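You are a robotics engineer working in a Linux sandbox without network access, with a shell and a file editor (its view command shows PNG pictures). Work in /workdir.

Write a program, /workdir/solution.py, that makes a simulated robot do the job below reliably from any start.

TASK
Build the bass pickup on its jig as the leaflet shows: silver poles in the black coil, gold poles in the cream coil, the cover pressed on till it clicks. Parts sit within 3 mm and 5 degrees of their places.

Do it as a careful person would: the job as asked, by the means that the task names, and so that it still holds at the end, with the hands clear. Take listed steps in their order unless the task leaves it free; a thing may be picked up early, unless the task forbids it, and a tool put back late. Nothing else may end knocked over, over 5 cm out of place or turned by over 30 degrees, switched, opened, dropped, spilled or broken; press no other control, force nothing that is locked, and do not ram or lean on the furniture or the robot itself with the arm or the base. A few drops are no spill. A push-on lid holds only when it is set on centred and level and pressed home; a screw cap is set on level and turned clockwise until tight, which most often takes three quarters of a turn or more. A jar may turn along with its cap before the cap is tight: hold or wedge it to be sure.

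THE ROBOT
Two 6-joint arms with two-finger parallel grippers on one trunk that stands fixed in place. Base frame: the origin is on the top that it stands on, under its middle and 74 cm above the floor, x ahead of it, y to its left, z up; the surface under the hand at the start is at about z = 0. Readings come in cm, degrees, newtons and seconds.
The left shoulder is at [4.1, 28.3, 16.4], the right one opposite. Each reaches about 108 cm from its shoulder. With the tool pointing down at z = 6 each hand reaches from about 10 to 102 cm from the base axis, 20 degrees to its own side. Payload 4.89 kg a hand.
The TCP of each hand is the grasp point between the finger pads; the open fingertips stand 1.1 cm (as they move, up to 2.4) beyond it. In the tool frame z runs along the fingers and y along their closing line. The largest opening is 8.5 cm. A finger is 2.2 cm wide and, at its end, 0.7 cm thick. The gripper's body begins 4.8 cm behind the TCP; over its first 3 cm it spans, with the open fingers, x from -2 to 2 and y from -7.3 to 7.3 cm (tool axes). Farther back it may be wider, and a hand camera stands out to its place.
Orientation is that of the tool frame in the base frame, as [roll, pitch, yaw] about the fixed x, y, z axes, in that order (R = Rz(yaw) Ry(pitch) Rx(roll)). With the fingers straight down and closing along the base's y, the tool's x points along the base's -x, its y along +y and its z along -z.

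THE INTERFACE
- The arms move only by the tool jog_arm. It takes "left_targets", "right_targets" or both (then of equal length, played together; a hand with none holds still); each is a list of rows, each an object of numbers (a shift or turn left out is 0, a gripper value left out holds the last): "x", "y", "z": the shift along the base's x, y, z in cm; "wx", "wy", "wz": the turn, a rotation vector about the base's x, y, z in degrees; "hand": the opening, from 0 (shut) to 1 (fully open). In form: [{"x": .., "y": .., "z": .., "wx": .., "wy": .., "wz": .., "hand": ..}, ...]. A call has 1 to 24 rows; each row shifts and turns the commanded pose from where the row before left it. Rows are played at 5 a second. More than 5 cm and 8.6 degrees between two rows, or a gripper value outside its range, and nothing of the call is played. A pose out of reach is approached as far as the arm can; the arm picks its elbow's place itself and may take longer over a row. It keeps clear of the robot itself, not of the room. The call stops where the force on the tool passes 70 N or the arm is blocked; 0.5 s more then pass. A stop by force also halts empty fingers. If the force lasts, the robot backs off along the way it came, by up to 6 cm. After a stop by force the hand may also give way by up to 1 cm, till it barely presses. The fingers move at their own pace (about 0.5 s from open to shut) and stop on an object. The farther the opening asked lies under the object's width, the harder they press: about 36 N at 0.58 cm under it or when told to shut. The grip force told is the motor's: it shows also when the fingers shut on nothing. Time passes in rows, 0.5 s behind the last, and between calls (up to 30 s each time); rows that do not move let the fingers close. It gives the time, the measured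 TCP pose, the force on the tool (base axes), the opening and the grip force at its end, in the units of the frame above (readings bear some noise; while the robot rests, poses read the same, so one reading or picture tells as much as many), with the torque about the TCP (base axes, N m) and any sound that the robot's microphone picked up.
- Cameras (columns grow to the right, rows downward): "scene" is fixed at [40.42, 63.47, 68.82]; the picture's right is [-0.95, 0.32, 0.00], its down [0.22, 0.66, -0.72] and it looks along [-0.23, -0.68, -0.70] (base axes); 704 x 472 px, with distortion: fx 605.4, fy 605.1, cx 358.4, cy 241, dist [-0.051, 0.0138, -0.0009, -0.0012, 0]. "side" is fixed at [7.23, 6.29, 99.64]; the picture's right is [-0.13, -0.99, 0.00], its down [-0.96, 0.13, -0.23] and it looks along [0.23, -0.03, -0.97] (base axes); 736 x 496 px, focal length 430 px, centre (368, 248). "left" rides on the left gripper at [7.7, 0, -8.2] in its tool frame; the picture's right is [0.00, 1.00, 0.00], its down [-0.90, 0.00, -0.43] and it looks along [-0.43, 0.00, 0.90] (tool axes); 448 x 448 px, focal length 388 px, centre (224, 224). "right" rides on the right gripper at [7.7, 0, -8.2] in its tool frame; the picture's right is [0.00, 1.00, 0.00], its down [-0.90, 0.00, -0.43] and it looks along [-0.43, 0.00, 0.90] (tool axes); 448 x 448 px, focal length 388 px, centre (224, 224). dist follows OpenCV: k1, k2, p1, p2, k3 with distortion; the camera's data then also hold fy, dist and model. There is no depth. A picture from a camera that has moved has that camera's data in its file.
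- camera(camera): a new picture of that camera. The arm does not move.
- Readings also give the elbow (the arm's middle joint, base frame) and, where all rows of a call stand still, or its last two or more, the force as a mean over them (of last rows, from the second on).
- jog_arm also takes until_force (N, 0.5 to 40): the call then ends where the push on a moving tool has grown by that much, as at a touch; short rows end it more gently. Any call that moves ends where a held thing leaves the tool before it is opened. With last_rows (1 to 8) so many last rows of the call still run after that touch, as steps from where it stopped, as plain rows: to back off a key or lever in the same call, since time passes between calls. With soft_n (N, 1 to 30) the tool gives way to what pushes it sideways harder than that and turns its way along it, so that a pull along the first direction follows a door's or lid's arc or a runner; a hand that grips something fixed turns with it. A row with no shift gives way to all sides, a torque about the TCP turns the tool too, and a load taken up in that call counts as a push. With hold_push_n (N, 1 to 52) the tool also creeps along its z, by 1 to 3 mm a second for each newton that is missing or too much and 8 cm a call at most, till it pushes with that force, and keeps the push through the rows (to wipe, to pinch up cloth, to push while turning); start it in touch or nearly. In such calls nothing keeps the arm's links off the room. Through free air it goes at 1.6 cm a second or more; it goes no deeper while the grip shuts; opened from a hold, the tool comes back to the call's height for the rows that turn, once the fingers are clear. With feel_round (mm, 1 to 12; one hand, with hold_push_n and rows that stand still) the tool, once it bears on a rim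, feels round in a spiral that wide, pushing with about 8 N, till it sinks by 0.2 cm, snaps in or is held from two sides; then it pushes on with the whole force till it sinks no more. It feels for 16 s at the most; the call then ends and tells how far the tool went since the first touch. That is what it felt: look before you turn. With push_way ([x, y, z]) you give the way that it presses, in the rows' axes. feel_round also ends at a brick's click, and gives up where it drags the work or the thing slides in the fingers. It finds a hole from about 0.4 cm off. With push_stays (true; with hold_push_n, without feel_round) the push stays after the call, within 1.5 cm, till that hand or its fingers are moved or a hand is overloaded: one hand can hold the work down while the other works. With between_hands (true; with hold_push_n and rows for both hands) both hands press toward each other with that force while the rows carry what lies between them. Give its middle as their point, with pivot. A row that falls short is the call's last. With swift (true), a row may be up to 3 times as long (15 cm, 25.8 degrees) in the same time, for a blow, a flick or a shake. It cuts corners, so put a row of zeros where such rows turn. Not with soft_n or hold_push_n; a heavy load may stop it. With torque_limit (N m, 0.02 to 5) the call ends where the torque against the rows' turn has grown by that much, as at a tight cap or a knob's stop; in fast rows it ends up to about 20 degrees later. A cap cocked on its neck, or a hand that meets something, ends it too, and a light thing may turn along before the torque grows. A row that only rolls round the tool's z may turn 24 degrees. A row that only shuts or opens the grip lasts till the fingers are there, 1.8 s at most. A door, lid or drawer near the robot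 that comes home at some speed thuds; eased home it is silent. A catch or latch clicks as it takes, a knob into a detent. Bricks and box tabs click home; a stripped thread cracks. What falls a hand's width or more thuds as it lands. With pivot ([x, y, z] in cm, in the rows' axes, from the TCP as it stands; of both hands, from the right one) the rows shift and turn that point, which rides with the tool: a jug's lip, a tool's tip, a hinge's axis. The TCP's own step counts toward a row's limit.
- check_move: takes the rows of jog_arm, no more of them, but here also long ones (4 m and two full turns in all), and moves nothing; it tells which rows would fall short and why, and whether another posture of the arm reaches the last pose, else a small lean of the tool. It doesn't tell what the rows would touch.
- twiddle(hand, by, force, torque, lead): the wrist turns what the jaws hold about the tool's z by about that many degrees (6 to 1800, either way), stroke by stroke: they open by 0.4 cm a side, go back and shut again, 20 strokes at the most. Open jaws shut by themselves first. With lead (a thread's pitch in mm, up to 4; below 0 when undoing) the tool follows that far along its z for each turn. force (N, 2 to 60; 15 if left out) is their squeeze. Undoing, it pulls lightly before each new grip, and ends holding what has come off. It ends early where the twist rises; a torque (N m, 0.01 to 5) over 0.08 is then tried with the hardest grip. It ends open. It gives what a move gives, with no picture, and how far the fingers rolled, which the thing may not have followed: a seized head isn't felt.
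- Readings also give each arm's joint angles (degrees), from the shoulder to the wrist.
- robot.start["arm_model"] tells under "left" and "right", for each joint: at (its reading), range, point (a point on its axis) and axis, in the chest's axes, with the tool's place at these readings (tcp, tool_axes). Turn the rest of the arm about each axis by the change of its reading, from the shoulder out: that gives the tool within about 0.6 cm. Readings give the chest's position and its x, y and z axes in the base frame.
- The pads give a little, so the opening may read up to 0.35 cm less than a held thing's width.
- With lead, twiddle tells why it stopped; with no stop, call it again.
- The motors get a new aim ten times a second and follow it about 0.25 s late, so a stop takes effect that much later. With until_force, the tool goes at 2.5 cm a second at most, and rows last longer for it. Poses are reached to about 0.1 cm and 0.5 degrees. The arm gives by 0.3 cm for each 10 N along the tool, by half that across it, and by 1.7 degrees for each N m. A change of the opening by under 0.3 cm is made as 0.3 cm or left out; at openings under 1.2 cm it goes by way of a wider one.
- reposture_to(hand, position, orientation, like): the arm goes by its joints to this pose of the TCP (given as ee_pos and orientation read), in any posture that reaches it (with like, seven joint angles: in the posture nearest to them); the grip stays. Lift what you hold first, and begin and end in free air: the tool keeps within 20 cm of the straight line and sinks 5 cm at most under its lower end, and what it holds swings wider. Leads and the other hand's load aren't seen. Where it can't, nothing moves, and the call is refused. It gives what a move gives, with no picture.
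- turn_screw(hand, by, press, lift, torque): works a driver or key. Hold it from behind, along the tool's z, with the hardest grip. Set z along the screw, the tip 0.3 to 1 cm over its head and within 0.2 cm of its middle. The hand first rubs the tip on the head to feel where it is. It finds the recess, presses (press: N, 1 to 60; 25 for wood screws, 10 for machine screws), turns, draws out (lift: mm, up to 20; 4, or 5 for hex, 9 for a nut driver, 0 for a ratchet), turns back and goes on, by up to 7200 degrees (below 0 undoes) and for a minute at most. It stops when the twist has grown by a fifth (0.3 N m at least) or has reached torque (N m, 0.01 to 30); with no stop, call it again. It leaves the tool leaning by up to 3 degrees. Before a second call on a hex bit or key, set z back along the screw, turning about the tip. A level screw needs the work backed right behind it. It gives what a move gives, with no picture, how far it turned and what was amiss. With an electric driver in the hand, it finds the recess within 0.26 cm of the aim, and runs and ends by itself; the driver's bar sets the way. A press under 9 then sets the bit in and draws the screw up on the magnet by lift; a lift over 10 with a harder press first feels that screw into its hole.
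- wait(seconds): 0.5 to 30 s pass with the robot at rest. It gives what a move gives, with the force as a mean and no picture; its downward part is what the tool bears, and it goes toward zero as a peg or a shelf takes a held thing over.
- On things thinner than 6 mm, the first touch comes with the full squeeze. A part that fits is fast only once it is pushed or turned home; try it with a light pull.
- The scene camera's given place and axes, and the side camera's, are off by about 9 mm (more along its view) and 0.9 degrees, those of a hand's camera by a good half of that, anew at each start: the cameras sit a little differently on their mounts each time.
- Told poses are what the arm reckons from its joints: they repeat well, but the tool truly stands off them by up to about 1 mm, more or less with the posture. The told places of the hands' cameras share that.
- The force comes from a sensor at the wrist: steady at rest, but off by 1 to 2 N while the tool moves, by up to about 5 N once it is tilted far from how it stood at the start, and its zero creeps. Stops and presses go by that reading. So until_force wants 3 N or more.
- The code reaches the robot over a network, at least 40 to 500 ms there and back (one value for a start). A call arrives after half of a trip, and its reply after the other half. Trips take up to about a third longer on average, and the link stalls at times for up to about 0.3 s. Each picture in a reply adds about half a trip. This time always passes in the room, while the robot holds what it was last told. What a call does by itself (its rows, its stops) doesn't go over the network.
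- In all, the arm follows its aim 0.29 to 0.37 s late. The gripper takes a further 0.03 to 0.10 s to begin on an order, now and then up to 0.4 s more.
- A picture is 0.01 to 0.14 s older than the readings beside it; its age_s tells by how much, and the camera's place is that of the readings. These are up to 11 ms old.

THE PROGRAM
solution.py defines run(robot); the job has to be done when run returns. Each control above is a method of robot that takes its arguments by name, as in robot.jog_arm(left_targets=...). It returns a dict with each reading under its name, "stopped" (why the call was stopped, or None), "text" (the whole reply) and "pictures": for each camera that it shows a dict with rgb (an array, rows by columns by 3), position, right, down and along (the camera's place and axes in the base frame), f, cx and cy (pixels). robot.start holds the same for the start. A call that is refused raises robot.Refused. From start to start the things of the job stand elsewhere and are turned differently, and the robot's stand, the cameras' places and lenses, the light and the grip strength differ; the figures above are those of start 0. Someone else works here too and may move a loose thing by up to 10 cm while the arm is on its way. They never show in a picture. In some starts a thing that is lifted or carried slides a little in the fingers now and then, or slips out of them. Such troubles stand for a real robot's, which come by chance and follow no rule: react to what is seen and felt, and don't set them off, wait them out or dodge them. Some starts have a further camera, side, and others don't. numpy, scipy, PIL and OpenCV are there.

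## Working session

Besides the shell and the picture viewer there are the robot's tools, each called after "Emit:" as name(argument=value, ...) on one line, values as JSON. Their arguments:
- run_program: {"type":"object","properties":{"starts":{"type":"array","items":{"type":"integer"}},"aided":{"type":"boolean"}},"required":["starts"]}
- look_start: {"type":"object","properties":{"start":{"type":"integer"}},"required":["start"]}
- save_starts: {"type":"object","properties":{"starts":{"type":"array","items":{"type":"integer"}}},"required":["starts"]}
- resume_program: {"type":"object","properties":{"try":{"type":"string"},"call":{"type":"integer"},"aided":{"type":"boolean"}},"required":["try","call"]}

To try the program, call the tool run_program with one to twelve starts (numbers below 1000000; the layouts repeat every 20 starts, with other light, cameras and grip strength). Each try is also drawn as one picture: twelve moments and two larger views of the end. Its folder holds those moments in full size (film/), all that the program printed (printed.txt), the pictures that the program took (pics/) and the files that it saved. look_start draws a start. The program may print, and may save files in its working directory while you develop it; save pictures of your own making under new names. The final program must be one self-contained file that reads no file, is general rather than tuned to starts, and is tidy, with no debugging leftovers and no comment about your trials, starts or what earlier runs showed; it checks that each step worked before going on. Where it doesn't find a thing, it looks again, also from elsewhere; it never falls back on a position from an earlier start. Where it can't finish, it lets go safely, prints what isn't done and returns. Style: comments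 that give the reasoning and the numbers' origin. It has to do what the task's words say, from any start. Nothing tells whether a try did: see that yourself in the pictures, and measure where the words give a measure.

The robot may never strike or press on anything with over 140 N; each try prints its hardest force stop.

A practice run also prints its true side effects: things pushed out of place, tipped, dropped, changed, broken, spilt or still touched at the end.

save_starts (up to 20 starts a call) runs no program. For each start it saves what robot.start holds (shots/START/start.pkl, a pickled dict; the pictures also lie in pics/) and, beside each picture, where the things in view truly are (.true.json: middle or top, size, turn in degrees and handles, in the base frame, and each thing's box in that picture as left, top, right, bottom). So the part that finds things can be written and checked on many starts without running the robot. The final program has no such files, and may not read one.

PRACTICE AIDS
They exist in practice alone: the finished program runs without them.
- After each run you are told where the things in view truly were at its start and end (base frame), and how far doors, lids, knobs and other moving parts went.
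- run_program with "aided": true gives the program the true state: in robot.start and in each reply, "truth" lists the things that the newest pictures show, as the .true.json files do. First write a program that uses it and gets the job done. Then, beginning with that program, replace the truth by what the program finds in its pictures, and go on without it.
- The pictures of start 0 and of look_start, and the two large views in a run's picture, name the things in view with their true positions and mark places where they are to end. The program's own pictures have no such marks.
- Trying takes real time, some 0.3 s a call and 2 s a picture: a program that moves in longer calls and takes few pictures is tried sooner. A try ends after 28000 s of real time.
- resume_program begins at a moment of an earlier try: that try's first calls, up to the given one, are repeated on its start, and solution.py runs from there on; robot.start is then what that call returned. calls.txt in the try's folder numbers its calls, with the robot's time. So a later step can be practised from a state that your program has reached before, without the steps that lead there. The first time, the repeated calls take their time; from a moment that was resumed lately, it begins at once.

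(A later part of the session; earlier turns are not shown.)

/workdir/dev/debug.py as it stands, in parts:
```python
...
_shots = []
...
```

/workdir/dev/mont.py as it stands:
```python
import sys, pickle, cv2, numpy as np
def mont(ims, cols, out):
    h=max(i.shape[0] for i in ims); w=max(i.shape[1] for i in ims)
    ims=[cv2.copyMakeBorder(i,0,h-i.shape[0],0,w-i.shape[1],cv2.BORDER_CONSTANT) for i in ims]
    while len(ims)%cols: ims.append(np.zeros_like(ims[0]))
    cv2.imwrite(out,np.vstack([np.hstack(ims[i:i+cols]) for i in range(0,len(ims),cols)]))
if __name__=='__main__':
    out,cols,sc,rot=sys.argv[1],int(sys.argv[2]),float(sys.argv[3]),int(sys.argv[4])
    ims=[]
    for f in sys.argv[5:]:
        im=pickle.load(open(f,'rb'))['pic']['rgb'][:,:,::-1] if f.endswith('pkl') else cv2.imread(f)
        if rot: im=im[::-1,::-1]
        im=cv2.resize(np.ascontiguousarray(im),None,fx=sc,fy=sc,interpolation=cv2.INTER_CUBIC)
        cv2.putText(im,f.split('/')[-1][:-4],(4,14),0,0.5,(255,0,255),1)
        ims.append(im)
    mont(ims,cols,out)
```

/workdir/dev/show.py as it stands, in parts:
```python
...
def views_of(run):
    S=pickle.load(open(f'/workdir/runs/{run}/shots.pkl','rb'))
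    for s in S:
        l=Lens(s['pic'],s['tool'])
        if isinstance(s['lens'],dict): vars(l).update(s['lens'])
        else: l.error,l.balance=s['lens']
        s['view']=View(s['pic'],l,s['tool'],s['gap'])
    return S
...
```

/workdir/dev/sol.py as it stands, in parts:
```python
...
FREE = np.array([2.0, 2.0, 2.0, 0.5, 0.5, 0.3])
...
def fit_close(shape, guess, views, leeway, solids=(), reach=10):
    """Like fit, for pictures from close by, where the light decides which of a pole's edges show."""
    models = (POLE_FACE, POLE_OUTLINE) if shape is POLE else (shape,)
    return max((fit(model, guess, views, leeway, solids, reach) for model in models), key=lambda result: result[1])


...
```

Emit:
run_program(starts=[130,131,133,134,136,137,138,139,140,141,142,143])

```text
start 130: the program ran to its end; ended at 724 s after 445 calls; force stops 0; side effects: none; picture: runs/030_start130/film.png
truly, at the start (base frame, cm): base plate middle [16.0, 30.1, 1.9], turned 142.0 degrees; bar magnet middle [33.5, 25.3, 1.3], turned -109.0 degrees; black coil middle [22.0, 5.2, 0.7], turned -56.0 degrees; silver pole piece middle [19.2, -1.5, 1.1], turned -66.0 degrees; silver pole piece middle [28.8, 21.6, 1.1], turned -54.0 degrees; silver pole piece middle [39.7, 4.9, 1.1], turned 63.0 degrees; silver pole piece middle [17.0, -10.9, 1.1], turned -136.0 degrees; cream coil middle [43.7, 16.9, 0.7], turned -135.0 degrees; gold pole piece middle [13.4, 8.4, 1.1], turned 74.0 degrees; gold pole piece middle [23.7, -18.9, 1.1], turned -1.0 degrees; gold pole piece middle [13.2, 0.5, 1.1], turned -105.0 degrees; gold pole piece middle [42.3, 8.0, 1.1], turned -169.0 degrees; bass cover middle [43.3, -24.7, 1.1], turned 95.0 degrees; leaflet middle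 [61.0, 9.1, 13.3], turned -85.0 degrees; magnet rest middle [33.5, 25.3, 0.5], turned -109.0 degrees; leaflet middle [62.7, -75.0, 13.3], turned -90.0 degrees
truly, at the end (base frame, cm): base plate middle [29.8, 8.0, 3.2], turned 90.0 degrees; bar magnet middle [29.8, 7.9, 2.9], turned 90.0 degrees; black coil middle [28.6, 8.0, 3.9], turned -90.0 degrees; silver pole piece middle [28.6, 5.1, 3.7], turned -39.0 degrees; silver pole piece middle [28.6, 10.8, 3.7], turned -132.0 degrees; silver pole piece middle [28.6, 8.9, 3.7], turned 5.0 degrees; silver pole piece middle [28.6, 7.0, 3.7], turned -92.0 degrees; cream coil middle [31.0, 7.9, 3.9], turned 90.0 degrees; gold pole piece middle [31.0, 10.8, 3.7], turned 44.0 degrees; gold pole piece middle [31.0, 7.0, 3.7], turned 58.0 degrees; gold pole piece middle [30.9, 8.9, 3.7], turned -61.0 degrees; gold pole piece middle [31.0, 5.1, 3.7], turned 131.0 degrees; bass cover middle [29.8, 8.0, 3.7], turned 90.0 degrees; control knob middle [47.8, 55.3, 1.0], turned -90.0 degrees; pickup cover middle [39.3, 55.3, 0.9], turned -86.0 degrees; knurled nut middle [31.3, 46.5, 1.8], turned -90.0 degrees
Setback: the cream coil isn't where it was.
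The pickup is built and its cover has clicked.
pictures 86 cpu 64

start 131: the program ran to its end; ended at 597 s after 406 calls; force stops 0; side effects: none; picture: runs/030_start131/film.png
truly, at the start (base frame, cm): base plate middle [28.9, 21.4, 0.8], turned -44.0 degrees; bar magnet middle [32.1, 13.5, 1.3], turned -90.0 degrees; black coil middle [43.0, 25.4, 0.7], turned -56.0 degrees; silver pole piece middle [18.8, -17.1, 1.1], turned 87.0 degrees; silver pole piece middle [38.6, -1.5, 1.1], turned -64.0 degrees; silver pole piece middle [41.3, -5.3, 1.1], turned -12.0 degrees; silver pole piece middle [42.9, -2.3, 1.1], turned 17.0 degrees; cream coil middle [42.0, -13.1, 0.7], turned 171.0 degrees; gold pole piece middle [10.0, 8.4, 1.1], turned -168.0 degrees; gold pole piece middle [43.0, -19.5, 1.1], turned -2.0 degrees; gold pole piece middle [27.9, -30.9, 1.1], turned 84.0 degrees; gold pole piece middle [22.2, -21.4, 1.1], turned 82.0 degrees; bass cover middle [15.7, -7.7, 1.1], turned 159.0 degrees; leaflet middle [61.4, -9.2, 13.3], turned -95.0 degrees; switch tip middle [39.3, 36.5, 1.6], turned -90.0 degrees; pole rack middle [28.3, -19.5, 0.7], turned -90.0 degrees
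truly, at the end (base frame, cm): base plate middle [29.8, -1.9, 3.2], turned -90.0 degrees; bar magnet middle [29.9, -1.9, 2.9], turned -90.0 degrees; black coil middle [28.6, -1.9, 3.9], turned -90.0 degrees; silver pole piece middle [28.7, -2.9, 3.7], turned 142.0 degrees; silver pole piece middle [28.6, 0.9, 3.7], turned -9.0 degrees; silver pole piece middle [28.7, -1.0, 3.7], turned 47.0 degrees; silver pole piece middle [28.7, -4.8, 3.7], turned 76.0 degrees; cream coil middle [31.1, -2.0, 3.9], turned -90.0 degrees; gold pole piece middle [31.1, -2.9, 3.7], turned 163.0 degrees; gold pole piece middle [31.1, -1.0, 3.7], turned 74.0 degrees; gold pole piece middle [31.1, 0.9, 3.7], turned 170.0 degrees; gold pole piece middle [31.1, -4.8, 3.7], turned 160.0 degrees; bass cover middle [29.8, -1.9, 3.7], turned 91.0 degrees; control knob middle [47.8, 45.3, 1.0], turned -90.0 degrees; control knob middle [47.8, 50.9, 1.0], turned -90.0 degrees; pickup cover middle [39.3, 45.3, 0.9], turned -86.0 degrees
The pickup is built and its cover has clicked.
pictures 80 cpu 59

start 133: the program ran to its end; ended at 1061 s after 689 calls; force stops 0; side effects: none; picture: runs/030_start133/film.png
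truly, at the start (base frame, cm): base plate middle [42.4, 8.3, 2.1], turned -115.0 degrees; bar magnet middle [33.3, 17.1, 1.3], turned -76.0 degrees; black coil middle [38.5, 28.9, 0.7], turned 85.0 degrees; silver pole piece middle [33.5, -8.1, 1.1], turned 167.0 degrees; silver pole piece middle [42.0, -15.0, 1.1], turned -86.0 degrees; silver pole piece middle [48.2, -16.1, 1.1], turned 89.0 degrees; silver pole piece middle [39.9, -2.4, 1.1], turned 132.0 degrees; cream coil middle [40.9, 5.2, 0.7], turned -99.0 degrees; gold pole piece middle [19.9, 1.3, 1.1], turned 138.0 degrees; gold pole piece middle [20.4, -9.8, 1.1], turned -27.0 degrees; gold pole piece middle [22.7, 15.6, 1.1], turned 57.0 degrees; gold pole piece middle [43.3, -5.7, 1.1], turned -48.0 degrees; bass cover middle [36.3, -16.2, 1.1], turned -87.0 degrees; leaflet middle [61.5, -5.8, 13.3], turned -93.0 degrees; magnet rest middle [33.3, 17.1, 0.5], turned -76.0 degrees; plate rest middle [26.8, 19.5, 0.7], turned -90.0 degrees
truly, at the end (base frame, cm): base plate middle [29.8, 3.0, 3.2], turned -90.0 degrees; bar magnet middle [29.8, 3.0, 2.9], turned -91.0 degrees; black coil middle [28.6, 3.0, 3.9], turned -90.0 degrees; silver pole piece middle [28.6, 2.0, 3.7], turned -115.0 degrees; silver pole piece middle [28.6, 0.2, 3.7], turned -12.0 degrees; silver pole piece middle [28.6, 5.9, 3.7], turned 47.0 degrees; silver pole piece middle [28.6, 3.9, 3.7], turned -165.0 degrees; cream coil middle [31.0, 3.0, 3.9], turned -90.0 degrees; gold pole piece middle [31.0, 2.0, 3.7], turned 106.0 degrees; gold pole piece middle [31.0, 3.9, 3.7], turned 17.0 degrees; gold pole piece middle [31.0, 0.1, 3.7], turned -16.0 degrees; gold pole piece middle [31.0, 5.8, 3.7], turned -136.0 degrees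; bass cover middle [36.3, -16.2, 1.1], turned -87.0 degrees; switch tip middle [39.3, 41.5, 1.6], turned -90.0 degrees; control knob middle [47.8, 50.3, 1.0], turned -90.0 degrees; knurled nut middle [35.3, 41.5, 1.8], turned -90.0 degrees
Setback: the silver pole slipped out.
Setback: the silver pole isn't where it was.
Setback: the gold pole slipped out.
Setback: the cover isn't where it was.
Setback: the cover isn't where it was.
Setback: the cover isn't where it was.
Setback: the cover isn't where it was.
Setback: the cover isn't where it was.
Stopped: no cover was found that can be taken. Not done: cover.
pictures 143 cpu 134

start 134: the program ran to its end; ended at 574 s after 395 calls; force stops 0; side effects: none; picture: runs/030_start134/film.png
truly, at the start (base frame, cm): base plate middle [33.8, 11.8, 2.2], turned -48.0 degrees; bar magnet middle [34.8, 14.5, 1.3], turned -90.0 degrees; black coil middle [36.2, 21.7, 0.7], turned -9.0 degrees; silver pole piece middle [16.9, -1.0, 1.1], turned -48.0 degrees; silver pole piece middle [10.3, -8.3, 1.1], turned -149.0 degrees; silver pole piece middle [16.4, -5.0, 1.1], turned -59.0 degrees; silver pole piece middle [22.6, -8.2, 1.1], turned 72.0 degrees; cream coil middle [38.4, 5.7, 0.7], turned 176.0 degrees; gold pole piece middle [40.3, 1.3, 1.1], turned -22.0 degrees; gold pole piece middle [23.5, -0.3, 1.1], turned -108.0 degrees; gold pole piece middle [21.3, 7.8, 1.1], turned -56.0 degrees; gold pole piece middle [38.8, -13.9, 1.1], turned -143.0 degrees; bass cover middle [42.2, -6.9, 1.1], turned -28.0 degrees; leaflet middle [61.0, -5.0, 13.3], turned -90.0 degrees; switch tip middle [39.3, 36.5, 1.6], turned -90.0 degrees; magnet rest middle [34.8, 14.5, 0.5], turned -90.0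 degrees
truly, at the end (base frame, cm): base plate middle [29.8, -2.0, 3.2], turned -90.0 degrees; bar magnet middle [29.8, -2.0, 2.9], turned -90.0 degrees; black coil middle [28.6, -2.0, 3.9], turned -90.0 degrees; silver pole piece middle [28.6, -3.0, 3.7], turned -16.0 degrees; silver pole piece middle [28.6, -1.1, 3.7], turned -119.0 degrees; silver pole piece middle [28.7, -4.9, 3.7], turned -29.0 degrees; silver pole piece middle [28.6, 0.8, 3.7], turned 115.0 degrees; cream coil middle [31.0, -2.0, 3.9], turned 90.0 degrees; gold pole piece middle [31.0, -4.9, 3.7], turned -78.0 degrees; gold pole piece middle [31.0, -1.1, 3.7], turned -35.0 degrees; gold pole piece middle [31.0, -3.0, 3.7], turned -102.0 degrees; gold pole piece middle [31.0, 0.8, 3.7], turned -71.0 degrees; bass cover middle [29.8, -2.0, 3.7], turned 89.0 degrees; control knob middle [47.8, 45.3, 1.0], turned -90.0 degrees; control knob middle [47.8, 50.9, 1.0], turned -90.0 degrees; pickup cover middle [39.3, 45.3, 0.9], turned -86.0 degrees
The pickup is built and its cover has clicked.
pictures 80 cpu 69

start 136: the program ran to its end; ended at 621 s after 418 calls; force stops 0; side effects: none; picture: runs/030_start136/film.png
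truly, at the start (base frame, cm): base plate middle [37.3, 4.9, 1.8], turned 125.0 degrees; bar magnet middle [31.9, 29.4, 1.3], turned -98.0 degrees; black coil middle [41.5, 26.3, 0.7], turned -96.0 degrees; silver pole piece middle [36.8, 18.6, 1.1], turned -33.0 degrees; silver pole piece middle [16.3, -10.3, 1.1], turned 19.0 degrees; silver pole piece middle [20.7, 3.0, 1.1], turned -180.0 degrees; silver pole piece middle [13.2, 1.2, 1.1], turned 49.0 degrees; cream coil middle [42.2, -1.8, 0.7], turned -179.0 degrees; gold pole piece middle [42.3, -8.7, 1.1], turned 137.0 degrees; gold pole piece middle [32.2, 20.4, 1.1], turned -26.0 degrees; gold pole piece middle [15.7, 14.7, 1.1], turned -71.0 degrees; gold pole piece middle [21.0, -0.9, 1.1], turned 170.0 degrees; bass cover middle [39.7, -17.1, 1.1], turned -70.0 degrees; leaflet middle [59.5, 2.0, 13.3], turned -89.0 degrees; control knob middle [47.8, 55.3, 1.0], turned -90.0 degrees; pole rack middle [28.3, -9.5, 0.7], turned -90.0 degrees
truly, at the end (base frame, cm): base plate middle [29.8, 8.0, 3.2], turned 90.0 degrees; bar magnet middle [29.8, 8.0, 2.9], turned 90.0 degrees; black coil middle [28.6, 8.0, 3.9], turned 90.0 degrees; silver pole piece middle [28.6, 10.9, 3.7], turned -108.0 degrees; silver pole piece middle [28.6, 7.1, 3.7], turned 65.0 degrees; silver pole piece middle [28.6, 9.0, 3.7], turned 137.0 degrees; silver pole piece middle [28.6, 5.2, 3.7], turned 98.0 degrees; cream coil middle [31.0, 8.0, 3.9], turned -90.0 degrees; gold pole piece middle [31.0, 5.2, 3.7], turned -165.0 degrees; gold pole piece middle [31.0, 10.9, 3.7], turned -104.0 degrees; gold pole piece middle [31.0, 9.0, 3.7], turned -111.0 degrees; gold pole piece middle [31.0, 7.1, 3.7], turned -143.0 degrees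; bass cover middle [29.8, 8.0, 3.7], turned 90.0 degrees; switch tip middle [39.3, 46.5, 1.6], turned -90.0 degrees; knurled nut middle [35.3, 46.5, 1.8], turned -90.0 degrees; control knob middle [47.8, 55.3, 1.0], turned -90.0 degrees
The pickup is built and its cover has clicked.
pictures 82 cpu 68

start 137: the program ran to its end; ended at 708 s after 440 calls; force stops 0; side effects: none; picture: runs/030_start137/film.png
truly, at the start (base frame, cm): base plate middle [37.6, 30.8, 1.7], turned 40.0 degrees; bar magnet middle [34.0, 28.7, 1.3], turned -82.0 degrees; black coil middle [26.8, 34.2, 0.7], turned -168.0 degrees; silver pole piece middle [46.2, -5.6, 1.1], turned 48.0 degrees; silver pole piece middle [9.2, -3.1, 1.1], turned -8.0 degrees; silver pole piece middle [40.3, 12.7, 1.1], turned -20.0 degrees; silver pole piece middle [39.5, 3.8, 1.1], turned 27.0 degrees; cream coil middle [43.9, 26.6, 0.7], turned -81.0 degrees; gold pole piece middle [33.2, 19.0, 1.1], turned -143.0 degrees; gold pole piece middle [21.3, -20.4, 1.1], turned 117.0 degrees; gold pole piece middle [18.8, 6.9, 1.1], turned -97.0 degrees; gold pole piece middle [38.9, -19.7, 1.1], turned 152.0 degrees; bass cover middle [39.6, -11.6, 1.1], turned -96.0 degrees; control knob middle [47.8, 55.3, 1.0], turned -90.0 degrees; switch tip middle [39.3, 46.5, 1.6], turned -90.0 degrees; leaflet middle [61.5, 3.2, 13.3], turned -89.0 degrees
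truly, at the end (base frame, cm): base plate middle [29.8, 8.1, 3.2], turned -90.0 degrees; bar magnet middle [29.8, 8.1, 2.9], turned -90.0 degrees; black coil middle [28.6, 8.1, 3.9], turned 90.0 degrees; silver pole piece middle [28.6, 5.2, 3.7], turned 108.0 degrees; silver pole piece middle [28.6, 10.9, 3.7], turned 77.0 degrees; silver pole piece middle [28.6, 7.1, 3.7], turned -79.0 degrees; silver pole piece middle [28.6, 9.0, 3.7], turned -38.0 degrees; cream coil middle [31.0, 8.1, 3.9], turned -90.0 degrees; gold pole piece middle [31.0, 7.1, 3.7], turned 141.0 degrees; gold pole piece middle [31.0, 5.2, 3.7], turned 172.0 degrees; gold pole piece middle [31.0, 9.0, 3.7], turned -136.0 degrees; gold pole piece middle [31.0, 11.0, 3.7], turned -116.0 degrees; bass cover middle [29.8, 8.1, 3.7], turned -90.0 degrees; magnet rest middle [34.2, 28.7, 0.5], turned -83.0 degrees; amplifier chassis middle [29.1, -69.0, 8.2], turned -90.0 degrees; leaflet middle [62.7, -75.0, 13.3], turned -90.0 degrees
Setback: the plate isn't where it was.
The pickup is built and its cover has clicked.
pictures 88 cpu 70

start 138: the program ran to its end; ended at 960 s after 547 calls; force stops 0; side effects: none; picture: runs/030_start138/film.png
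truly, at the start (base frame, cm): base plate middle [32.7, 24.0, 0.8], turned 12.0 degrees; bar magnet middle [23.5, 15.9, 1.3], turned -98.0 degrees; black coil middle [2.0, 16.8, 0.7], turned 53.0 degrees; silver pole piece middle [7.9, -1.1, 1.1], turned 59.0 degrees; silver pole piece middle [27.8, -0.1, 1.1], turned -7.0 degrees; silver pole piece middle [29.7, -20.6, 1.1], turned 156.0 degrees; silver pole piece middle [35.9, -22.7, 1.1], turned -140.0 degrees; cream coil middle [36.0, 5.6, 0.7], turned 59.0 degrees; gold pole piece middle [9.7, -10.5, 1.1], turned -155.0 degrees; gold pole piece middle [11.0, 17.4, 1.1], turned 25.0 degrees; gold pole piece middle [26.9, 8.0, 1.1], turned -88.0 degrees; bass cover middle [29.0, -9.9, 1.1], turned 82.0 degrees; leaflet middle [52.1, 1.7, 13.3], turned -87.0 degrees; pole rack middle [18.3, -14.5, 0.7], turned -90.0 degrees
truly, at the end (base frame, cm): base plate middle [19.8, 3.0, 3.2], turned -90.0 degrees; bar magnet middle [19.8, 3.0, 2.9], turned -90.0 degrees; black coil middle [18.6, 3.0, 3.9], turned 90.0 degrees; silver pole piece middle [18.6, 5.8, 3.7], turned -3.0 degrees; silver pole piece middle [18.6, 3.9, 3.7], turned 40.0 degrees; silver pole piece middle [18.6, 2.0, 3.7], turned -133.0 degrees; silver pole piece middle [18.6, 0.1, 3.7], turned -72.0 degrees; cream coil middle [21.0, 3.0, 3.9], turned 90.0 degrees; gold pole piece middle [21.0, 4.0, 3.7], turned -17.0 degrees; gold pole piece middle [21.0, 5.9, 3.7], turned -177.0 degrees; bass cover middle [19.8, 3.0, 3.7], turned 90.0 degrees; control knob middle [37.8, 50.3, 1.0], turned -90.0 degrees; switch tip middle [29.3, 41.5, 1.6], turned -90.0 degrees; knurled nut middle [25.3, 41.5, 1.8], turned -90.0 degrees; peg board middle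 [23.3, 41.5, 1.0], turned -90.0 degrees; knurled nut middle [21.3, 41.5, 1.8], turned -90.0 degrees
Setback: the plate slipped out.
Setback: the plate slipped out.
Setback: the fingers touched something beside the black coil.
Setback: the gold pole slipped out.
The pickup is built and its cover has clicked.
pictures 107 cpu 110

start 139: the program ran to its end; ended at 743 s after 471 calls; force stops 0; side effects: none; picture: runs/030_start139/film.png
truly, at the start (base frame, cm): base plate middle [38.2, 27.1, 1.6], turned -113.0 degrees; bar magnet middle [33.8, 25.4, 1.3], turned -86.0 degrees; black coil middle [21.8, 9.0, 0.7], turned -74.0 degrees; silver pole piece middle [38.6, -4.0, 1.1], turned 93.0 degrees; silver pole piece middle [38.0, 3.9, 1.1], turned 130.0 degrees; silver pole piece middle [13.9, -11.8, 1.1], turned 174.0 degrees; silver pole piece middle [16.6, 6.5, 1.1], turned 133.0 degrees; cream coil middle [44.1, 19.3, 0.7], turned -150.0 degrees; gold pole piece middle [48.9, -8.5, 1.1], turned -102.0 degrees; gold pole piece middle [13.7, 0.4, 1.1], turned -125.0 degrees; gold pole piece middle [35.4, -16.5, 1.1], turned 136.0 degrees; gold pole piece middle [37.6, -9.2, 1.1], turned 170.0 degrees; bass cover middle [37.4, -25.5, 1.1], turned 9.0 degrees; leaflet middle [62.1, 13.6, 13.3], turned -92.0 degrees; switch tip middle [39.3, 46.5, 1.6], turned -90.0 degrees; magnet rest middle [33.9, 25.4, 0.5], turned -86.0 degrees
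truly, at the end (base frame, cm): base plate middle [29.8, 8.0, 3.2], turned 90.0 degrees; bar magnet middle [29.8, 7.9, 2.9], turned -90.0 degrees; black coil middle [28.6, 8.0, 3.9], turned -90.0 degrees; silver pole piece middle [28.6, 8.9, 3.7], turned 155.0 degrees; silver pole piece middle [28.6, 10.8, 3.7], turned -74.0 degrees; silver pole piece middle [28.6, 7.0, 3.7], turned -138.0 degrees; silver pole piece middle [28.6, 5.1, 3.7], turned 87.0 degrees; cream coil middle [31.0, 8.0, 3.9], turned 90.0 degrees; gold pole piece middle [31.0, 8.9, 3.7], turned -16.0 degrees; gold pole piece middle [31.0, 5.1, 3.7], turned -80.0 degrees; gold pole piece middle [31.0, 10.8, 3.7], turned -148.0 degrees; gold pole piece middle [31.0, 7.0, 3.7], turned -132.0 degrees; bass cover middle [29.8, 8.0, 3.7], turned 89.0 degrees; switch tip middle [39.3, 46.5, 1.6], turned -90.0 degrees; knurled nut middle [35.3, 46.5, 1.8], turned -90.0 degrees; control knob middle [47.8, 55.3, 1.0], turned -90.0 degrees
Setback: the silver pole slipped out.
The pickup is built and its cover has clicked.
pictures 89 cpu 79

start 140: the program ran to its end; ended at 602 s after 415 calls; force stops 0; side effects: none; picture: runs/030_start140/film.png
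truly, at the start (base frame, cm): base plate middle [33.7, 19.0, 1.8], turned 66.0 degrees; bar magnet middle [36.1, 21.3, 1.3], turned -70.0 degrees; black coil middle [8.7, 14.9, 0.7], turned 49.0 degrees; silver pole piece middle [16.4, 2.9, 1.1], turned -62.0 degrees; silver pole piece middle [19.6, 7.0, 1.1], turned -111.0 degrees; silver pole piece middle [15.5, -21.6, 1.1], turned -122.0 degrees; silver pole piece middle [37.3, -2.2, 1.1], turned 87.0 degrees; cream coil middle [37.0, -15.4, 0.7], turned -36.0 degrees; gold pole piece middle [40.8, -24.0, 1.1], turned -154.0 degrees; gold pole piece middle [34.6, 7.8, 1.1], turned -22.0 degrees; gold pole piece middle [43.1, 9.5, 1.1], turned 159.0 degrees; gold pole piece middle [31.6, -7.2, 1.1], turned -95.0 degrees; bass cover middle [7.5, -21.3, 1.1], turned 154.0 degrees; leaflet middle [56.2, 2.3, 13.3], turned -93.0 degrees; magnet rest middle [36.0, 21.2, 0.5], turned -70.0 degrees; switch tip middle [34.3, 41.5, 1.6], turned -90.0 degrees
truly, at the end (base frame, cm): base plate middle [24.8, 3.0, 3.2], turned -90.0 degrees; bar magnet middle [24.9, 3.0, 2.9], turned -90.0 degrees; black coil middle [23.6, 3.1, 3.9], turned 90.0 degrees; silver pole piece middle [23.6, 0.2, 3.7], turned -93.0 degrees; silver pole piece middle [23.6, 4.0, 3.7], turned 162.0 degrees; silver pole piece middle [23.6, 2.1, 3.7], turned -66.0 degrees; silver pole piece middle [23.6, 5.9, 3.7], turned 143.0 degrees; cream coil middle [26.0, 3.1, 3.9], turned 90.0 degrees; gold pole piece middle [26.0, 0.2, 3.7], turned -68.0 degrees; gold pole piece middle [26.0, 5.9, 3.7], turned -77.0 degrees; gold pole piece middle [26.0, 4.0, 3.7], turned 101.0 degrees; gold pole piece middle [26.0, 2.1, 3.7], turned -38.0 degrees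; bass cover middle [24.8, 3.0, 3.7], turned 90.0 degrees; control knob middle [42.8, 50.3, 1.0], turned -90.0 degrees; switch tip middle [34.3, 41.5, 1.6], turned -90.0 degrees; control knob middle [42.8, 55.9, 1.0], turned -90.0 degrees
The pickup is built and its cover has clicked.
pictures 80 cpu 60

start 141: the program ran to its end; ended at 651 s after 414 calls; force stops 0; side effects: none; picture: runs/030_start141/film.png
truly, at the start (base frame, cm): base plate middle [20.4, 25.6, 0.8], turned -88.0 degrees; bar magnet middle [19.6, 15.2, 1.3], turned -126.0 degrees; black coil middle [44.7, 22.0, 0.7], turned -110.0 degrees; silver pole piece middle [19.7, 9.1, 1.1], turned -145.0 degrees; silver pole piece middle [29.9, 10.6, 1.1], turned 167.0 degrees; silver pole piece middle [21.7, -5.9, 1.1], turned 32.0 degrees; silver pole piece middle [37.1, -1.0, 1.1], turned -46.0 degrees; cream coil middle [43.9, -9.7, 0.7], turned -146.0 degrees; gold pole piece middle [36.1, -8.4, 1.1], turned 45.0 degrees; gold pole piece middle [20.7, -25.2, 1.1], turned -122.0 degrees; gold pole piece middle [42.1, -3.1, 1.1], turned -5.0 degrees; gold pole piece middle [39.3, 9.3, 1.1], turned -104.0 degrees; bass cover middle [13.2, -7.2, 1.1], turned -33.0 degrees; leaflet middle [61.1, 0.5, 13.3], turned -90.0 degrees; switch tip middle [39.3, 36.5, 1.6], turned -90.0 degrees; control knob middle [47.8, 45.3, 1.0], turned -90.0 degrees
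truly, at the end (base frame, cm): base plate middle [29.8, -2.0, 3.2], turned -90.0 degrees; bar magnet middle [29.8, -2.0, 2.9], turned -91.0 degrees; black coil middle [28.7, -2.0, 3.9], turned 90.0 degrees; silver pole piece middle [28.7, -4.9, 3.7], turned 168.0 degrees; silver pole piece middle [28.7, -1.1, 3.7], turned 107.0 degrees; silver pole piece middle [28.7, -3.0, 3.7], turned 77.0 degrees; silver pole piece middle [28.7, 0.8, 3.7], turned 13.0 degrees; cream coil middle [31.1, -2.0, 3.9], turned -90.0 degrees; gold pole piece middle [31.1, -1.1, 3.7], turned 119.0 degrees; gold pole piece middle [31.1, -3.0, 3.7], turned -48.0 degrees; gold pole piece middle [31.1, 0.8, 3.7], turned 53.0 degrees; gold pole piece middle [31.0, -4.9, 3.7], turned -165.0 degrees; bass cover middle [29.8, -2.0, 3.7], turned -90.0 degrees; control knob middle [47.8, 45.3, 1.0], turned -90.0 degrees; control knob middle [47.8, 50.9, 1.0], turned -90.0 degrees; pickup cover middle [39.3, 45.3, 0.9], turned -86.0 degrees
The pickup is built and its cover has clicked.
pictures 80 cpu 64

start 142: the program ran to its end; ended at 736 s after 411 calls; force stops 0; side effects: none; picture: runs/030_start142/film.png
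truly, at the start (base frame, cm): base plate middle [9.9, 14.6, 0.8], turned 35.0 degrees; bar magnet middle [27.1, 21.0, 1.3], turned -93.0 degrees; black coil middle [31.5, -1.6, 0.7], turned 88.0 degrees; silver pole piece middle [36.1, -9.5, 1.1], turned 130.0 degrees; silver pole piece middle [35.2, -12.5, 1.1], turned -156.0 degrees; silver pole piece middle [32.5, -17.3, 1.1], turned 120.0 degrees; silver pole piece middle [32.3, -21.4, 1.1], turned 67.0 degrees; cream coil middle [12.1, 6.6, 0.7], turned 110.0 degrees; gold pole piece middle [31.5, 8.9, 1.1], turned -49.0 degrees; gold pole piece middle [44.5, 10.6, 1.1], turned -79.0 degrees; gold pole piece middle [30.6, -12.9, 1.1], turned -9.0 degrees; gold pole piece middle [15.1, -3.1, 1.1], turned -9.0 degrees; bass cover middle [38.1, 9.5, 1.1], turned 84.0 degrees; leaflet middle [58.1, 5.5, 13.3], turned -90.0 degrees; control knob middle [42.8, 50.3, 1.0], turned -90.0 degrees; switch tip middle [34.3, 41.5, 1.6], turned -90.0 degrees
truly, at the end (base frame, cm): base plate middle [24.8, 3.0, 3.2], turned -90.0 degrees; bar magnet middle [24.8, 2.9, 2.9], turned -90.0 degrees; black coil middle [23.6, 3.0, 3.9], turned 90.0 degrees; silver pole piece middle [23.6, 0.1, 3.7], turned 171.0 degrees; silver pole piece middle [23.6, 3.9, 3.7], turned -100.0 degrees; silver pole piece middle [23.6, 5.8, 3.7], turned -164.0 degrees; silver pole piece middle [23.6, 2.0, 3.7], turned 139.0 degrees; cream coil middle [26.0, 3.0, 3.9], turned 90.0 degrees; gold pole piece middle [26.0, 0.1, 3.7], turned -125.0 degrees; gold pole piece middle [26.0, 2.0, 3.7], turned -138.0 degrees; gold pole piece middle [26.0, 3.9, 3.7], turned 51.0 degrees; gold pole piece middle [26.0, 5.8, 3.7], turned 18.0 degrees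; bass cover middle [24.8, 3.0, 3.7], turned 90.0 degrees; control knob middle [42.8, 50.3, 1.0], turned -90.0 degrees; switch tip middle [34.3, 41.5, 1.6], turned -90.0 degrees; control knob middle [42.8, 55.9, 1.0], turned -90.0 degrees
The pickup is built and its cover has clicked.
pictures 81 cpu 65

start 143: the program ran to its end; ended at 616 s after 417 calls; force stops 0; side effects: none; picture: runs/030_start143/film.png
truly, at the start (base frame, cm): base plate middle [38.1, 15.3, 2.0], turned -12.0 degrees; bar magnet middle [35.9, 11.8, 1.3], turned -89.0 degrees; black coil middle [40.2, -1.1, 0.7], turned -106.0 degrees; silver pole piece middle [14.4, 6.1, 1.1], turned -41.0 degrees; silver pole piece middle [44.3, -29.2, 1.1], turned 67.0 degrees; silver pole piece middle [20.1, -9.7, 1.1], turned -137.0 degrees; silver pole piece middle [37.1, -23.6, 1.1], turned 137.0 degrees; cream coil middle [38.3, -12.8, 0.7], turned 84.0 degrees; gold pole piece middle [43.9, -9.7, 1.1], turned -34.0 degrees; gold pole piece middle [15.5, -5.9, 1.1], turned 89.0 degrees; gold pole piece middle [23.8, -9.8, 1.1], turned 45.0 degrees; gold pole piece middle [7.2, -9.8, 1.1], turned 131.0 degrees; bass cover middle [13.4, -19.8, 1.1], turned 103.0 degrees; leaflet middle [61.1, -4.8, 13.3], turned -91.0 degrees; magnet rest middle [35.9, 11.8, 0.5], turned -89.0 degrees; leaflet middle [62.7, -85.0, 13.3], turned -90.0 degrees
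truly, at the end (base frame, cm): base plate middle [29.8, -2.0, 3.2], turned -90.0 degrees; bar magnet middle [29.8, -1.9, 2.9], turned -90.0 degrees; black coil middle [28.6, -2.0, 3.9], turned -90.0 degrees; silver pole piece middle [28.6, -4.8, 3.7], turned -72.0 degrees; silver pole piece middle [28.6, -1.0, 3.7], turned 160.0 degrees; silver pole piece middle [28.6, -2.9, 3.7], turned -94.0 degrees; silver pole piece middle [28.6, 0.9, 3.7], turned -147.0 degrees; cream coil middle [31.0, -1.9, 3.9], turned 90.0 degrees; gold pole piece middle [31.0, 0.9, 3.7], turned 20.0 degrees; gold pole piece middle [31.0, -4.8, 3.7], turned 117.0 degrees; gold pole piece middle [31.0, -1.0, 3.7], turned 90.0 degrees; gold pole piece middle [31.0, -2.9, 3.7], turned 162.0 degrees; bass cover middle [29.8, -2.0, 3.7], turned 90.0 degrees; control knob middle [47.8, 45.3, 1.0], turned -90.0 degrees; control knob middle [47.8, 50.9, 1.0], turned -90.0 degrees; pickup cover middle [39.3, 45.3, 0.9], turned -86.0 degrees
Setback: the plate isn't where it was.
The pickup is built and its cover has clicked.
pictures 85 cpu 69
```

```bash
cd /workdir; grep -n cover runs/030_start133/notes.txt | sed "s/silver pole/S/g; s/gold pole/G/g; s/[(),']//g" | cut -c1-200; grep -v -E " (jig|base|error|held|set|stock|gap|=====) " runs/030_start138/notes.txt | cut -c1-130 | grep -B3 -A3 SETBACK
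```

```text
4:#19 stock [plate [42.4 8.2 1.4] 1 0.98 cover [36.4 -16.3 0.0] 0 0.94 rack [28.3 -14.5 0.0] 0 1.0 black coil [38.5 28.9 0.0] 0 0.91 cream coil [40.9 5.1 0.0] 0 0.93 magnet [33.3 17.1 1.0] 0 0.93 plat
82:#53 stock [cover [36.4 -16.3 0.0] 0 0.99 S [33.5 -8.1 0.0] 0 0.87 S [40.0 -2.5 0.0] 0 0.8 G [43.4 -5.8 0.0] 0 0.85 S [43.2 -11.3 0.5] 90 1.0]
137:#78 stock [cover [36.4 -16.3 0.0] 0 0.99 G [43.2 -5.2 0.5] 90 1.0]
195:#98 ===== cover
196:#98 plan right cover [ 36.4 -16.3   0. ] tilt 0 cost -0.34 lean 0 1.2 seat 5.38
197:#99 close cover cover 0.79 [0.09 -0.02 0.00 | -0.0 -0.0 0.0] [1.38 0.52 0.59]
198:#100 close cover cover 0.38 [0.02 0.01 0.00 | 0.0 -0.0 0.2] [1.16 0.25 0.29]
199:#100 SETBACK the cover isnt where it was
200:#103 stock [cover [36.4 -16.3 0.0] 0 0.95]
201:#103 plan right cover [ 36.4 -16.3   0. ] tilt 0 cost -0.31 lean 0 1.2 seat 5.38
202:#104 close cover cover 0.75 [-0.03 -0.03 0.00 | -0.0 0.0 -0.1] [1.17 0.2  0.22]
203:#105 close cover cover 0.42 [-0.04 -0.02 0.00 | -0.0 0.0 -0.3] [1.15 0.2  0.21]
204:#105 SETBACK the cover isnt where it was
205:#108 stock [cover [36.3 -16.3 0.0] 0 0.96]
206:#108 plan right cover [ 36.3 -16.3   0. ] tilt 0 cost -0.27 lean 0 1.2 seat 5.38
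207:#109 close cover cover 0.75 [0.08 -0.03 0.00 | 0.0 -0.0 -0.0] [1.31 0.41 0.46]
208:#110 close cover cover 0.42 [0.04 -0.01 0.00 | 0.0 -0.0 0.4] [1.08 0.28 0.3 ]
209:#110 SETBACK the cover isnt where it was
210:#113 stock [cover [36.4 -16.3 0.0] 0 0.96]
211:#113 plan right cover [ 36.4 -16.3   0. ] tilt 0 cost -0.28 lean 0 1.2 seat 5.38
212:#114 close cover cover 0.59 [-0.06 -0.03 0.00 | -0.0 0.0 -0.1] [1.12 0.18 0.2 ]
213:#114 SETBACK the cover isnt where it was
214:#117 stock [cover [36.3 -16.3 0.0] 0 0.96]
215:#117 plan right cover [ 36.3 -16.3   0. ] tilt 0 cost -0.22 lean 0 1.2 seat 5.38
216:#118 close cover cover 0.82 [0.10 -0.04 0.00 | 0.0 -0.0 0.1] [1.35 0.46 0.53]
217:#119 close cover cover 0.41 [-0.08 0.01 0.00 | 0.0 -0.0 0.2] [0.99 0.26 0.28]
218:#119 SETBACK the cover isnt where it was
219:#122 stock [cover [36.3 -16.3 0.0] 0 0.94]
220:#132 stock [cover [36.4 -16.3 0.0] 0 0.95 plate rest [26.8 19.5 0.0] 0 0.99]
221:#142 stock [cover [36.4 -16.3 0.0] 0 0.94 plate rest [26.8 19.5 0.0] 0 1.0 S [23.8 31.5 0.0] 0 0.62]
#19 plan left plate [32.7 24.   0.1] tilt 0 cost -0.73 lean 0 1.2 seat 4.5
#20 close plate plate 0.98 [0.00 -0.01 -0.01 | -0.1 -0.0 -0.0] [0.98 0.73 0.23]
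#21 close plate plate 0.97 [-0.00 -0.02 0.01 | -0.4 -0.2 -0.0] [0.88 0.63 0.17]
#21 SETBACK the plate slipped out
#24 askew plate 0.95 [27.9 16.7  1. ] 9
#24 plan left plate [27.9 16.7  1. ] tilt 9 cost -0.69 lean 9 1.2 seat 4.5
#25 close plate plate 0.99 [0.01 -0.01 -0.03 | -0.1 0.1 -0.0] [1.04 0.77 0.24]
#26 close plate plate 0.97 [-0.01 0.01 0.01 | 0.2 -0.2 0.0] [0.89 0.64 0.18]
#26 SETBACK the plate slipped out
#29 askew plate 0.97 [25.  12.1  2. ] 4
#29 plan left plate [25.  12.1  2. ] tilt 4 cost -0.66 lean 4 1.2 seat 4.5
#30 close plate plate 0.98 [0.01 0.00 0.00 | -0.0 0.1 -0.0] [1.11 0.86 0.29]
--
#42 seated? magnet magnet 0.91 0.04 -0.03 [-0.03 -0.02 -0.10 | -4.0 0.5 -0.2]
#42 plan left black coil [ 1.9 16.8  0. ] tilt 0 cost -0.66 lean 0 1.2 seat 2.3
#43 close black coil black coil 0.96 [0.04 -0.04 0.00 | -0.0 0.0 -0.1] [0.21 0.2  0.21]
#43 SETBACK the fingers touched something beside the black coil
#46 plan left black coil [-2.6 13.5  0. ] tilt 0 cost -0.65 lean 0 1.2 seat 2.3
#47 close black coil black coil 0.95 [0.02 0.01 0.00 | 0.0 0.0 0.0] [0.23 0.22 0.22]
#48 close black coil black coil 0.83 [-0.03 0.00 0.00 | 0.0 0.0 0.1] [0.19 0.18 0.18]
--
#89 seated? gold pole gold pole 1.0 0.0 -0.08 [0.00 0.00 -0.08 | -0.0 0.0 -0.0]
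#89 plan left gold pole [26.7  8.4  0.5] tilt 90 cost -0.30 lean 0 1.2 other hand 0.95
#90 close gold pole gold pole 1 [0.03 -0.00 -0.10 | 0.0 -0.0 -0.0] [0.93 0.63 0.1 ]
#90 SETBACK the gold pole slipped out
#93 plan left gold pole [25.5  7.2  0.5] tilt 90 cost -0.19 lean 0 1.2 other hand 0.95
#94 close gold pole gold pole 1 [0.08 -0.00 -0.21 | -0.0 -0.0 -0.0] [0.75 0.5  0.06]
#94 taken 0.96 [-5.8  0.9  0.6] [-0.02 -0.04 -0.03 | 0.2 -0.1 -0.4]
```

```bash
cd /workdir; python3 dev/show.py 030_start133 view/a.png 3 1.0 99 100 100n 114 114n 105; ls runs/030_start138/film | tail -2; grep -E "^#(42|43) " runs/030_start138/moves.txt | cut -c1-210 | tail -8;  grep -E "^#(19|36|39|46) stock" runs/030_start138/notes.txt | sed "s/silver pole/S/g; s/gold pole/G/g; s/[][(),']//g"
```

```text
10_824s.png
11_960s.png
#42 t312.1 l 24 {} at [ 1.87 16.77  8.57] yaw -127 tw -60/-60 off [-0.03  0.01 -0.01] [-0.3  0.2  0.1] gap 3.52 F [ 0.1 -0.1 -0.1] None []
#43 t314.3 l 2 {} at [ 1.92 16.81  5.1 ] yaw -127 tw -60/-60 off [-0.03  0.04  0.02] [-0.3  0.2  0.2] gap 3.52 F [ 0.1 -0.2  0.3] None []
#43 t317.1 l 14 {'until_force': 5} at [ 1.93 16.76  3.59] yaw -127 tw -60/-60 off [-0.02 -0.01  1.01] [-0.3  0.3  0.2] gap 3.55 F [-0.2 -0.2  0.8] stopped in row 10 (left hand): the force on the tool changed by
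#43 t318.5 l 1 {} at [ 1.92 16.77  3.59] yaw -127 tw -60/-60 off [-0.03 -0.   -0.  ] [-0.3  0.2  0.2] gap 4.04 F [-0.3 -0.1  0.1] None []
#43 t321.1 l 6 {} at [ 1.89 16.78  8.05] yaw -127 tw -60/-60 off [-0.06  0.01 -0.04] [-0.3  0.2  0.2] gap 4.04 F [ 0.2 -0.4 -0.4] None []
#43 t322.5 l 1 {} at [ 1.89 16.78  8.04] yaw -127 tw -60/-60 off [-0.06  0.01 -0.05] [-0.3  0.2  0.2] gap 8.52 F [ 0.3 -0.1 -0.7] None []
#43 t327.2 l 17 {} at [ 0.83 17.17 19.59] yaw -20 tw 41/40 off [-0.03 -0.    0.02] [ 0.2 -0.3 -0.1] gap 8.52 F [-0.1  0.6 -0.7] None []
#19 stock plate 32.7 24.0 0.1 0 0.99 cover 29.0 -9.9 0.0 0 0.97 rack 18.3 -14.5 0.0 0 1.0 cream coil 36.0 5.6 0.0 0 0.92 black coil 1.9 16.8 0.0 0 0.91 magnet 23.5 15.9 1.0 0 0.9 plate rest 16.8 19.5 0.0 0 1.0 G 26.9 8.0 0.0 0 0.83 S 27.8 -0.1 0.0 0 0.83 S 29.6 -20.6 0.0 0 0.8 S 7.9 -1.1 0.0 0 0.87 S 35.9 -22.8 0.0 0 0.81 G 9.7 -10.5 0.0 0 0.89 G 11.0 17.4 0.0 0 0.83 G -4.6 -12.2 0.0 0 0.88
#46 stock black coil -2.6 13.5 0.0 0 0.88 G 11.1 17.4 0.0 0 0.81
```

View /workdir/view/a.png

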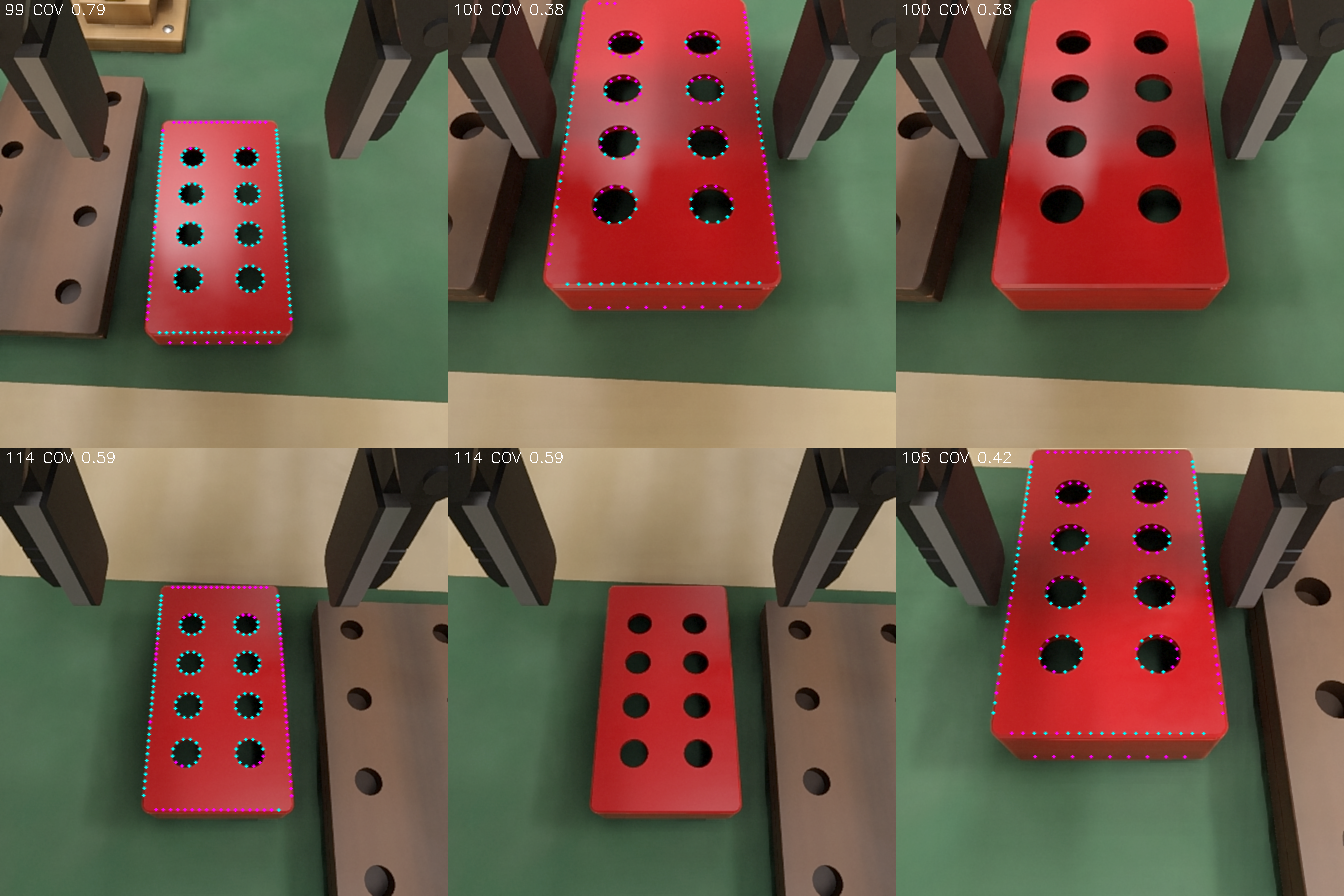

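```bash
cd /workdir; grep mount runs/030_start133/notes.txt; cat > dev/t40.py <<'E'
import sys, glob, re, collections
sys.path.insert(0,'/workdir/dev')
from show import *
import sol
out=collections.defaultdict(list)
for d in sorted(glob.glob('/workdir/runs/030_*')):
    run=d.split('/')[-1]; S=views_of(run); zs=[]
    for l in open(d+'/notes.txt'):
        m=re.match(r'#(\d+) close (cover|black coil|cream coil|magnet|silver pole|gold pole) .*? (\d\.\d+) \[',l)
        if not m: continue
        s=S[int(m[1])]
        if not s['fits']: continue
        f=max(s['fits'][:2],key=lambda f:f['q']) if 'pole' in m[2] else s['fits'][0]
        if f['leeway'][2]>0.01: continue
        shape=sol.POLE if 'pole' in m[2] else getattr(sol,f['shape'])
        s['view'].number=0; sol._shots[:]=[dict(fits=[])]
        T,q=sol.fit_close(shape,f['T'],[s['view']],FREE/20,f['solids'],reach=3)
        out[m[2].split()[-1]].append((round(float(f['q']),2),round(float(q),2)))
        if 'pole' not in m[2] and 'magnet' not in m[2]: zs.append('%s%s%.2f'%(s['side'][0],m[2][:2],(T-f['T'])[2,3]))
    print(run,' '.join(zs))
for k,v in out.items(): print(k,len(v),sorted(v)[:12], 'least new',sorted(x[1] for x in v)[:5])
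E
cd dev; python3 t40.py
```

```text
#8 mount left 0.95 [-0.13 -0.01 -0.12 | -0.4 -0.0 -0.9] [29.82 2.96 0.07 | -0.1 -0.1 90.0]
#18 mount right 0.98 [-0.24 -0.05 0.55 | -0.2 -0.0 -0.2] [29.84 3.01 0.16 | -0.1 -0.2 89.9]Traceback (most recent call last):
  File "/workdir/dev/t40.py", line 16, in <module>
    s['view'].number=0; sol._shots[:]=[dict(fits=[])]
                        ^^^^^^^^^^
AttributeError: module 'sol' has no attribute '_shots'
```

View /workdir/runs/030_start138/film/11_960s.png

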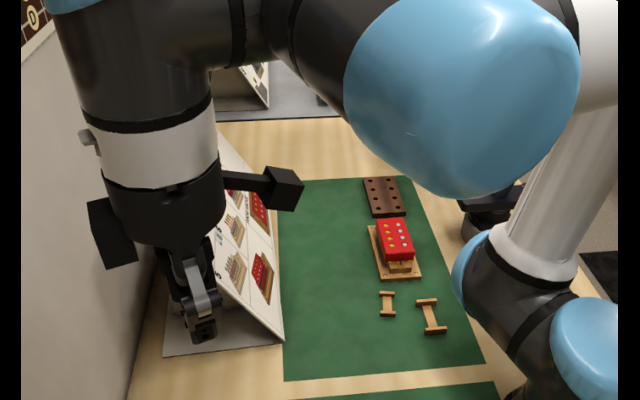

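```bash
cd /workdir/dev; sed -i "/_shots/d" t40.py; python3 t40.py; grep -h mount ../runs/030_*/notes.txt | awk '{print $3,$4,$7,$14}' | tr '\n' ';'
```

```text
030_start130 lbl0.00 lbl0.02 lcr0.05 lcr0.02 lcr0.05 lcr0.03 rco0.05 rco0.03
030_start131 lbl0.03 lbl0.07 rcr0.04 rcr0.02 rco-0.00 rco0.00
030_start133 lbl0.00 lbl-0.02 lcr0.06 lcr0.05 rco0.08 rco0.17 rco0.14 rco0.15 rco0.09 rco0.14 rco0.16 rco0.09 rco0.14
030_start134 lbl0.00 lbl0.03 lcr0.04 lcr0.03 rco0.08 rco0.09
030_start136 lbl0.00 lbl0.04 rcr0.01 rcr-0.00 rco0.02 rco0.00
030_start137 lbl0.04 lbl0.05 lcr0.05 lcr0.05 rco0.08 rco0.09
030_start138 lbl0.01 lbl0.00 lbl0.02 lcr0.06 lcr0.07 rco0.04 rco0.06
030_start139 lbl-0.04 lbl-0.02 lcr0.06 lcr0.05 rco0.09 rco0.11
030_start140 lbl0.02 lbl0.03 rcr0.04 rcr0.02 lco0.01 lco0.02
030_start141 lbl0.04 lbl0.03 rcr0.02 rcr0.03 rco0.06 rco0.03
030_start142 rbl-0.02 rbl0.00 lcr0.00 lcr-0.02 lco0.03 lco0.01
030_start143 rbl0.02 rbl0.06 rcr0.05 rcr0.07 lco0.07 lco0.08
magnet 24 [(0.81, 0.81), (0.84, 0.85), (0.89, 0.89), (0.9, 0.9), (0.92, 0.91), (0.92, 0.93), (0.94, 0.93), (0.94, 0.94), (0.95, 0.95), (0.95, 0.96), (0.96, 0.96), (0.96, 0.96)] least new [0.81, 0.85, 0.89, 0.9, 0.91]
coil 51 [(0.11, 0.1), (0.78, 0.76), (0.82, 0.83), (0.83, 0.87), (0.83, 0.98), (0.84, 0.88), (0.84, 0.92), (0.85, 0.86), (0.85, 0.91), (0.86, 0.87), (0.86, 0.89), (0.89, 0.99)] least new [0.1, 0.76, 0.83, 0.86, 0.87]
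pole 209 [(0.28, 0.24), (0.77, 0.87), (0.8, 0.8), (0.83, 0.83), (0.83, 0.83), (0.83, 0.83), (0.83, 0.83), (0.83, 0.9), (0.86, 0.83), (0.86, 0.86), (0.86, 0.86), (0.87, 0.87)] least new [0.24, 0.8, 0.83, 0.83, 0.83]
cover 31 [(0.38, 0.83), (0.41, 0.86), (0.42, 0.84), (0.42, 0.86), (0.55, 0.9), (0.59, 1.0), (0.6, 0.87), (0.64, 0.84), (0.7, 0.9), (0.72, 0.87), (0.73, 0.7), (0.75, 0.87)] least new [0.7, 0.83, 0.84, 0.84, 0.84]
left 0.93 -0.25 0.08;right 0.93 -1.01 0.07;left 0.95 0.55 0.09;right 0.95 0.69 0.04;left 0.95 -0.12 0.07;right 0.98 0.55 0.16;left 0.96 1.03 0.05;right 0.97 -0.07 0.07;left 0.93 0.12 0.07;right 0.94 1.58 0.01;left 0.97 0.43 0.08;right 0.95 -0.28 0.11;left 0.94 0.09 0.08;right 0.94 -0.06 0.06;left 0.9 -0.13 0.06;right 0.96 -0.32 0.10;left 0.98 -0.64 0.05;right 0.97 -0.31 0.05;left 0.97 -1.30 0.06;right 0.96 -0.05 0.02;left 0.98 0.31 0.01;right 0.96 -0.51 0.05;left 0.96 -0.53 0.08;right 0.96 -1.13 0.10;
```

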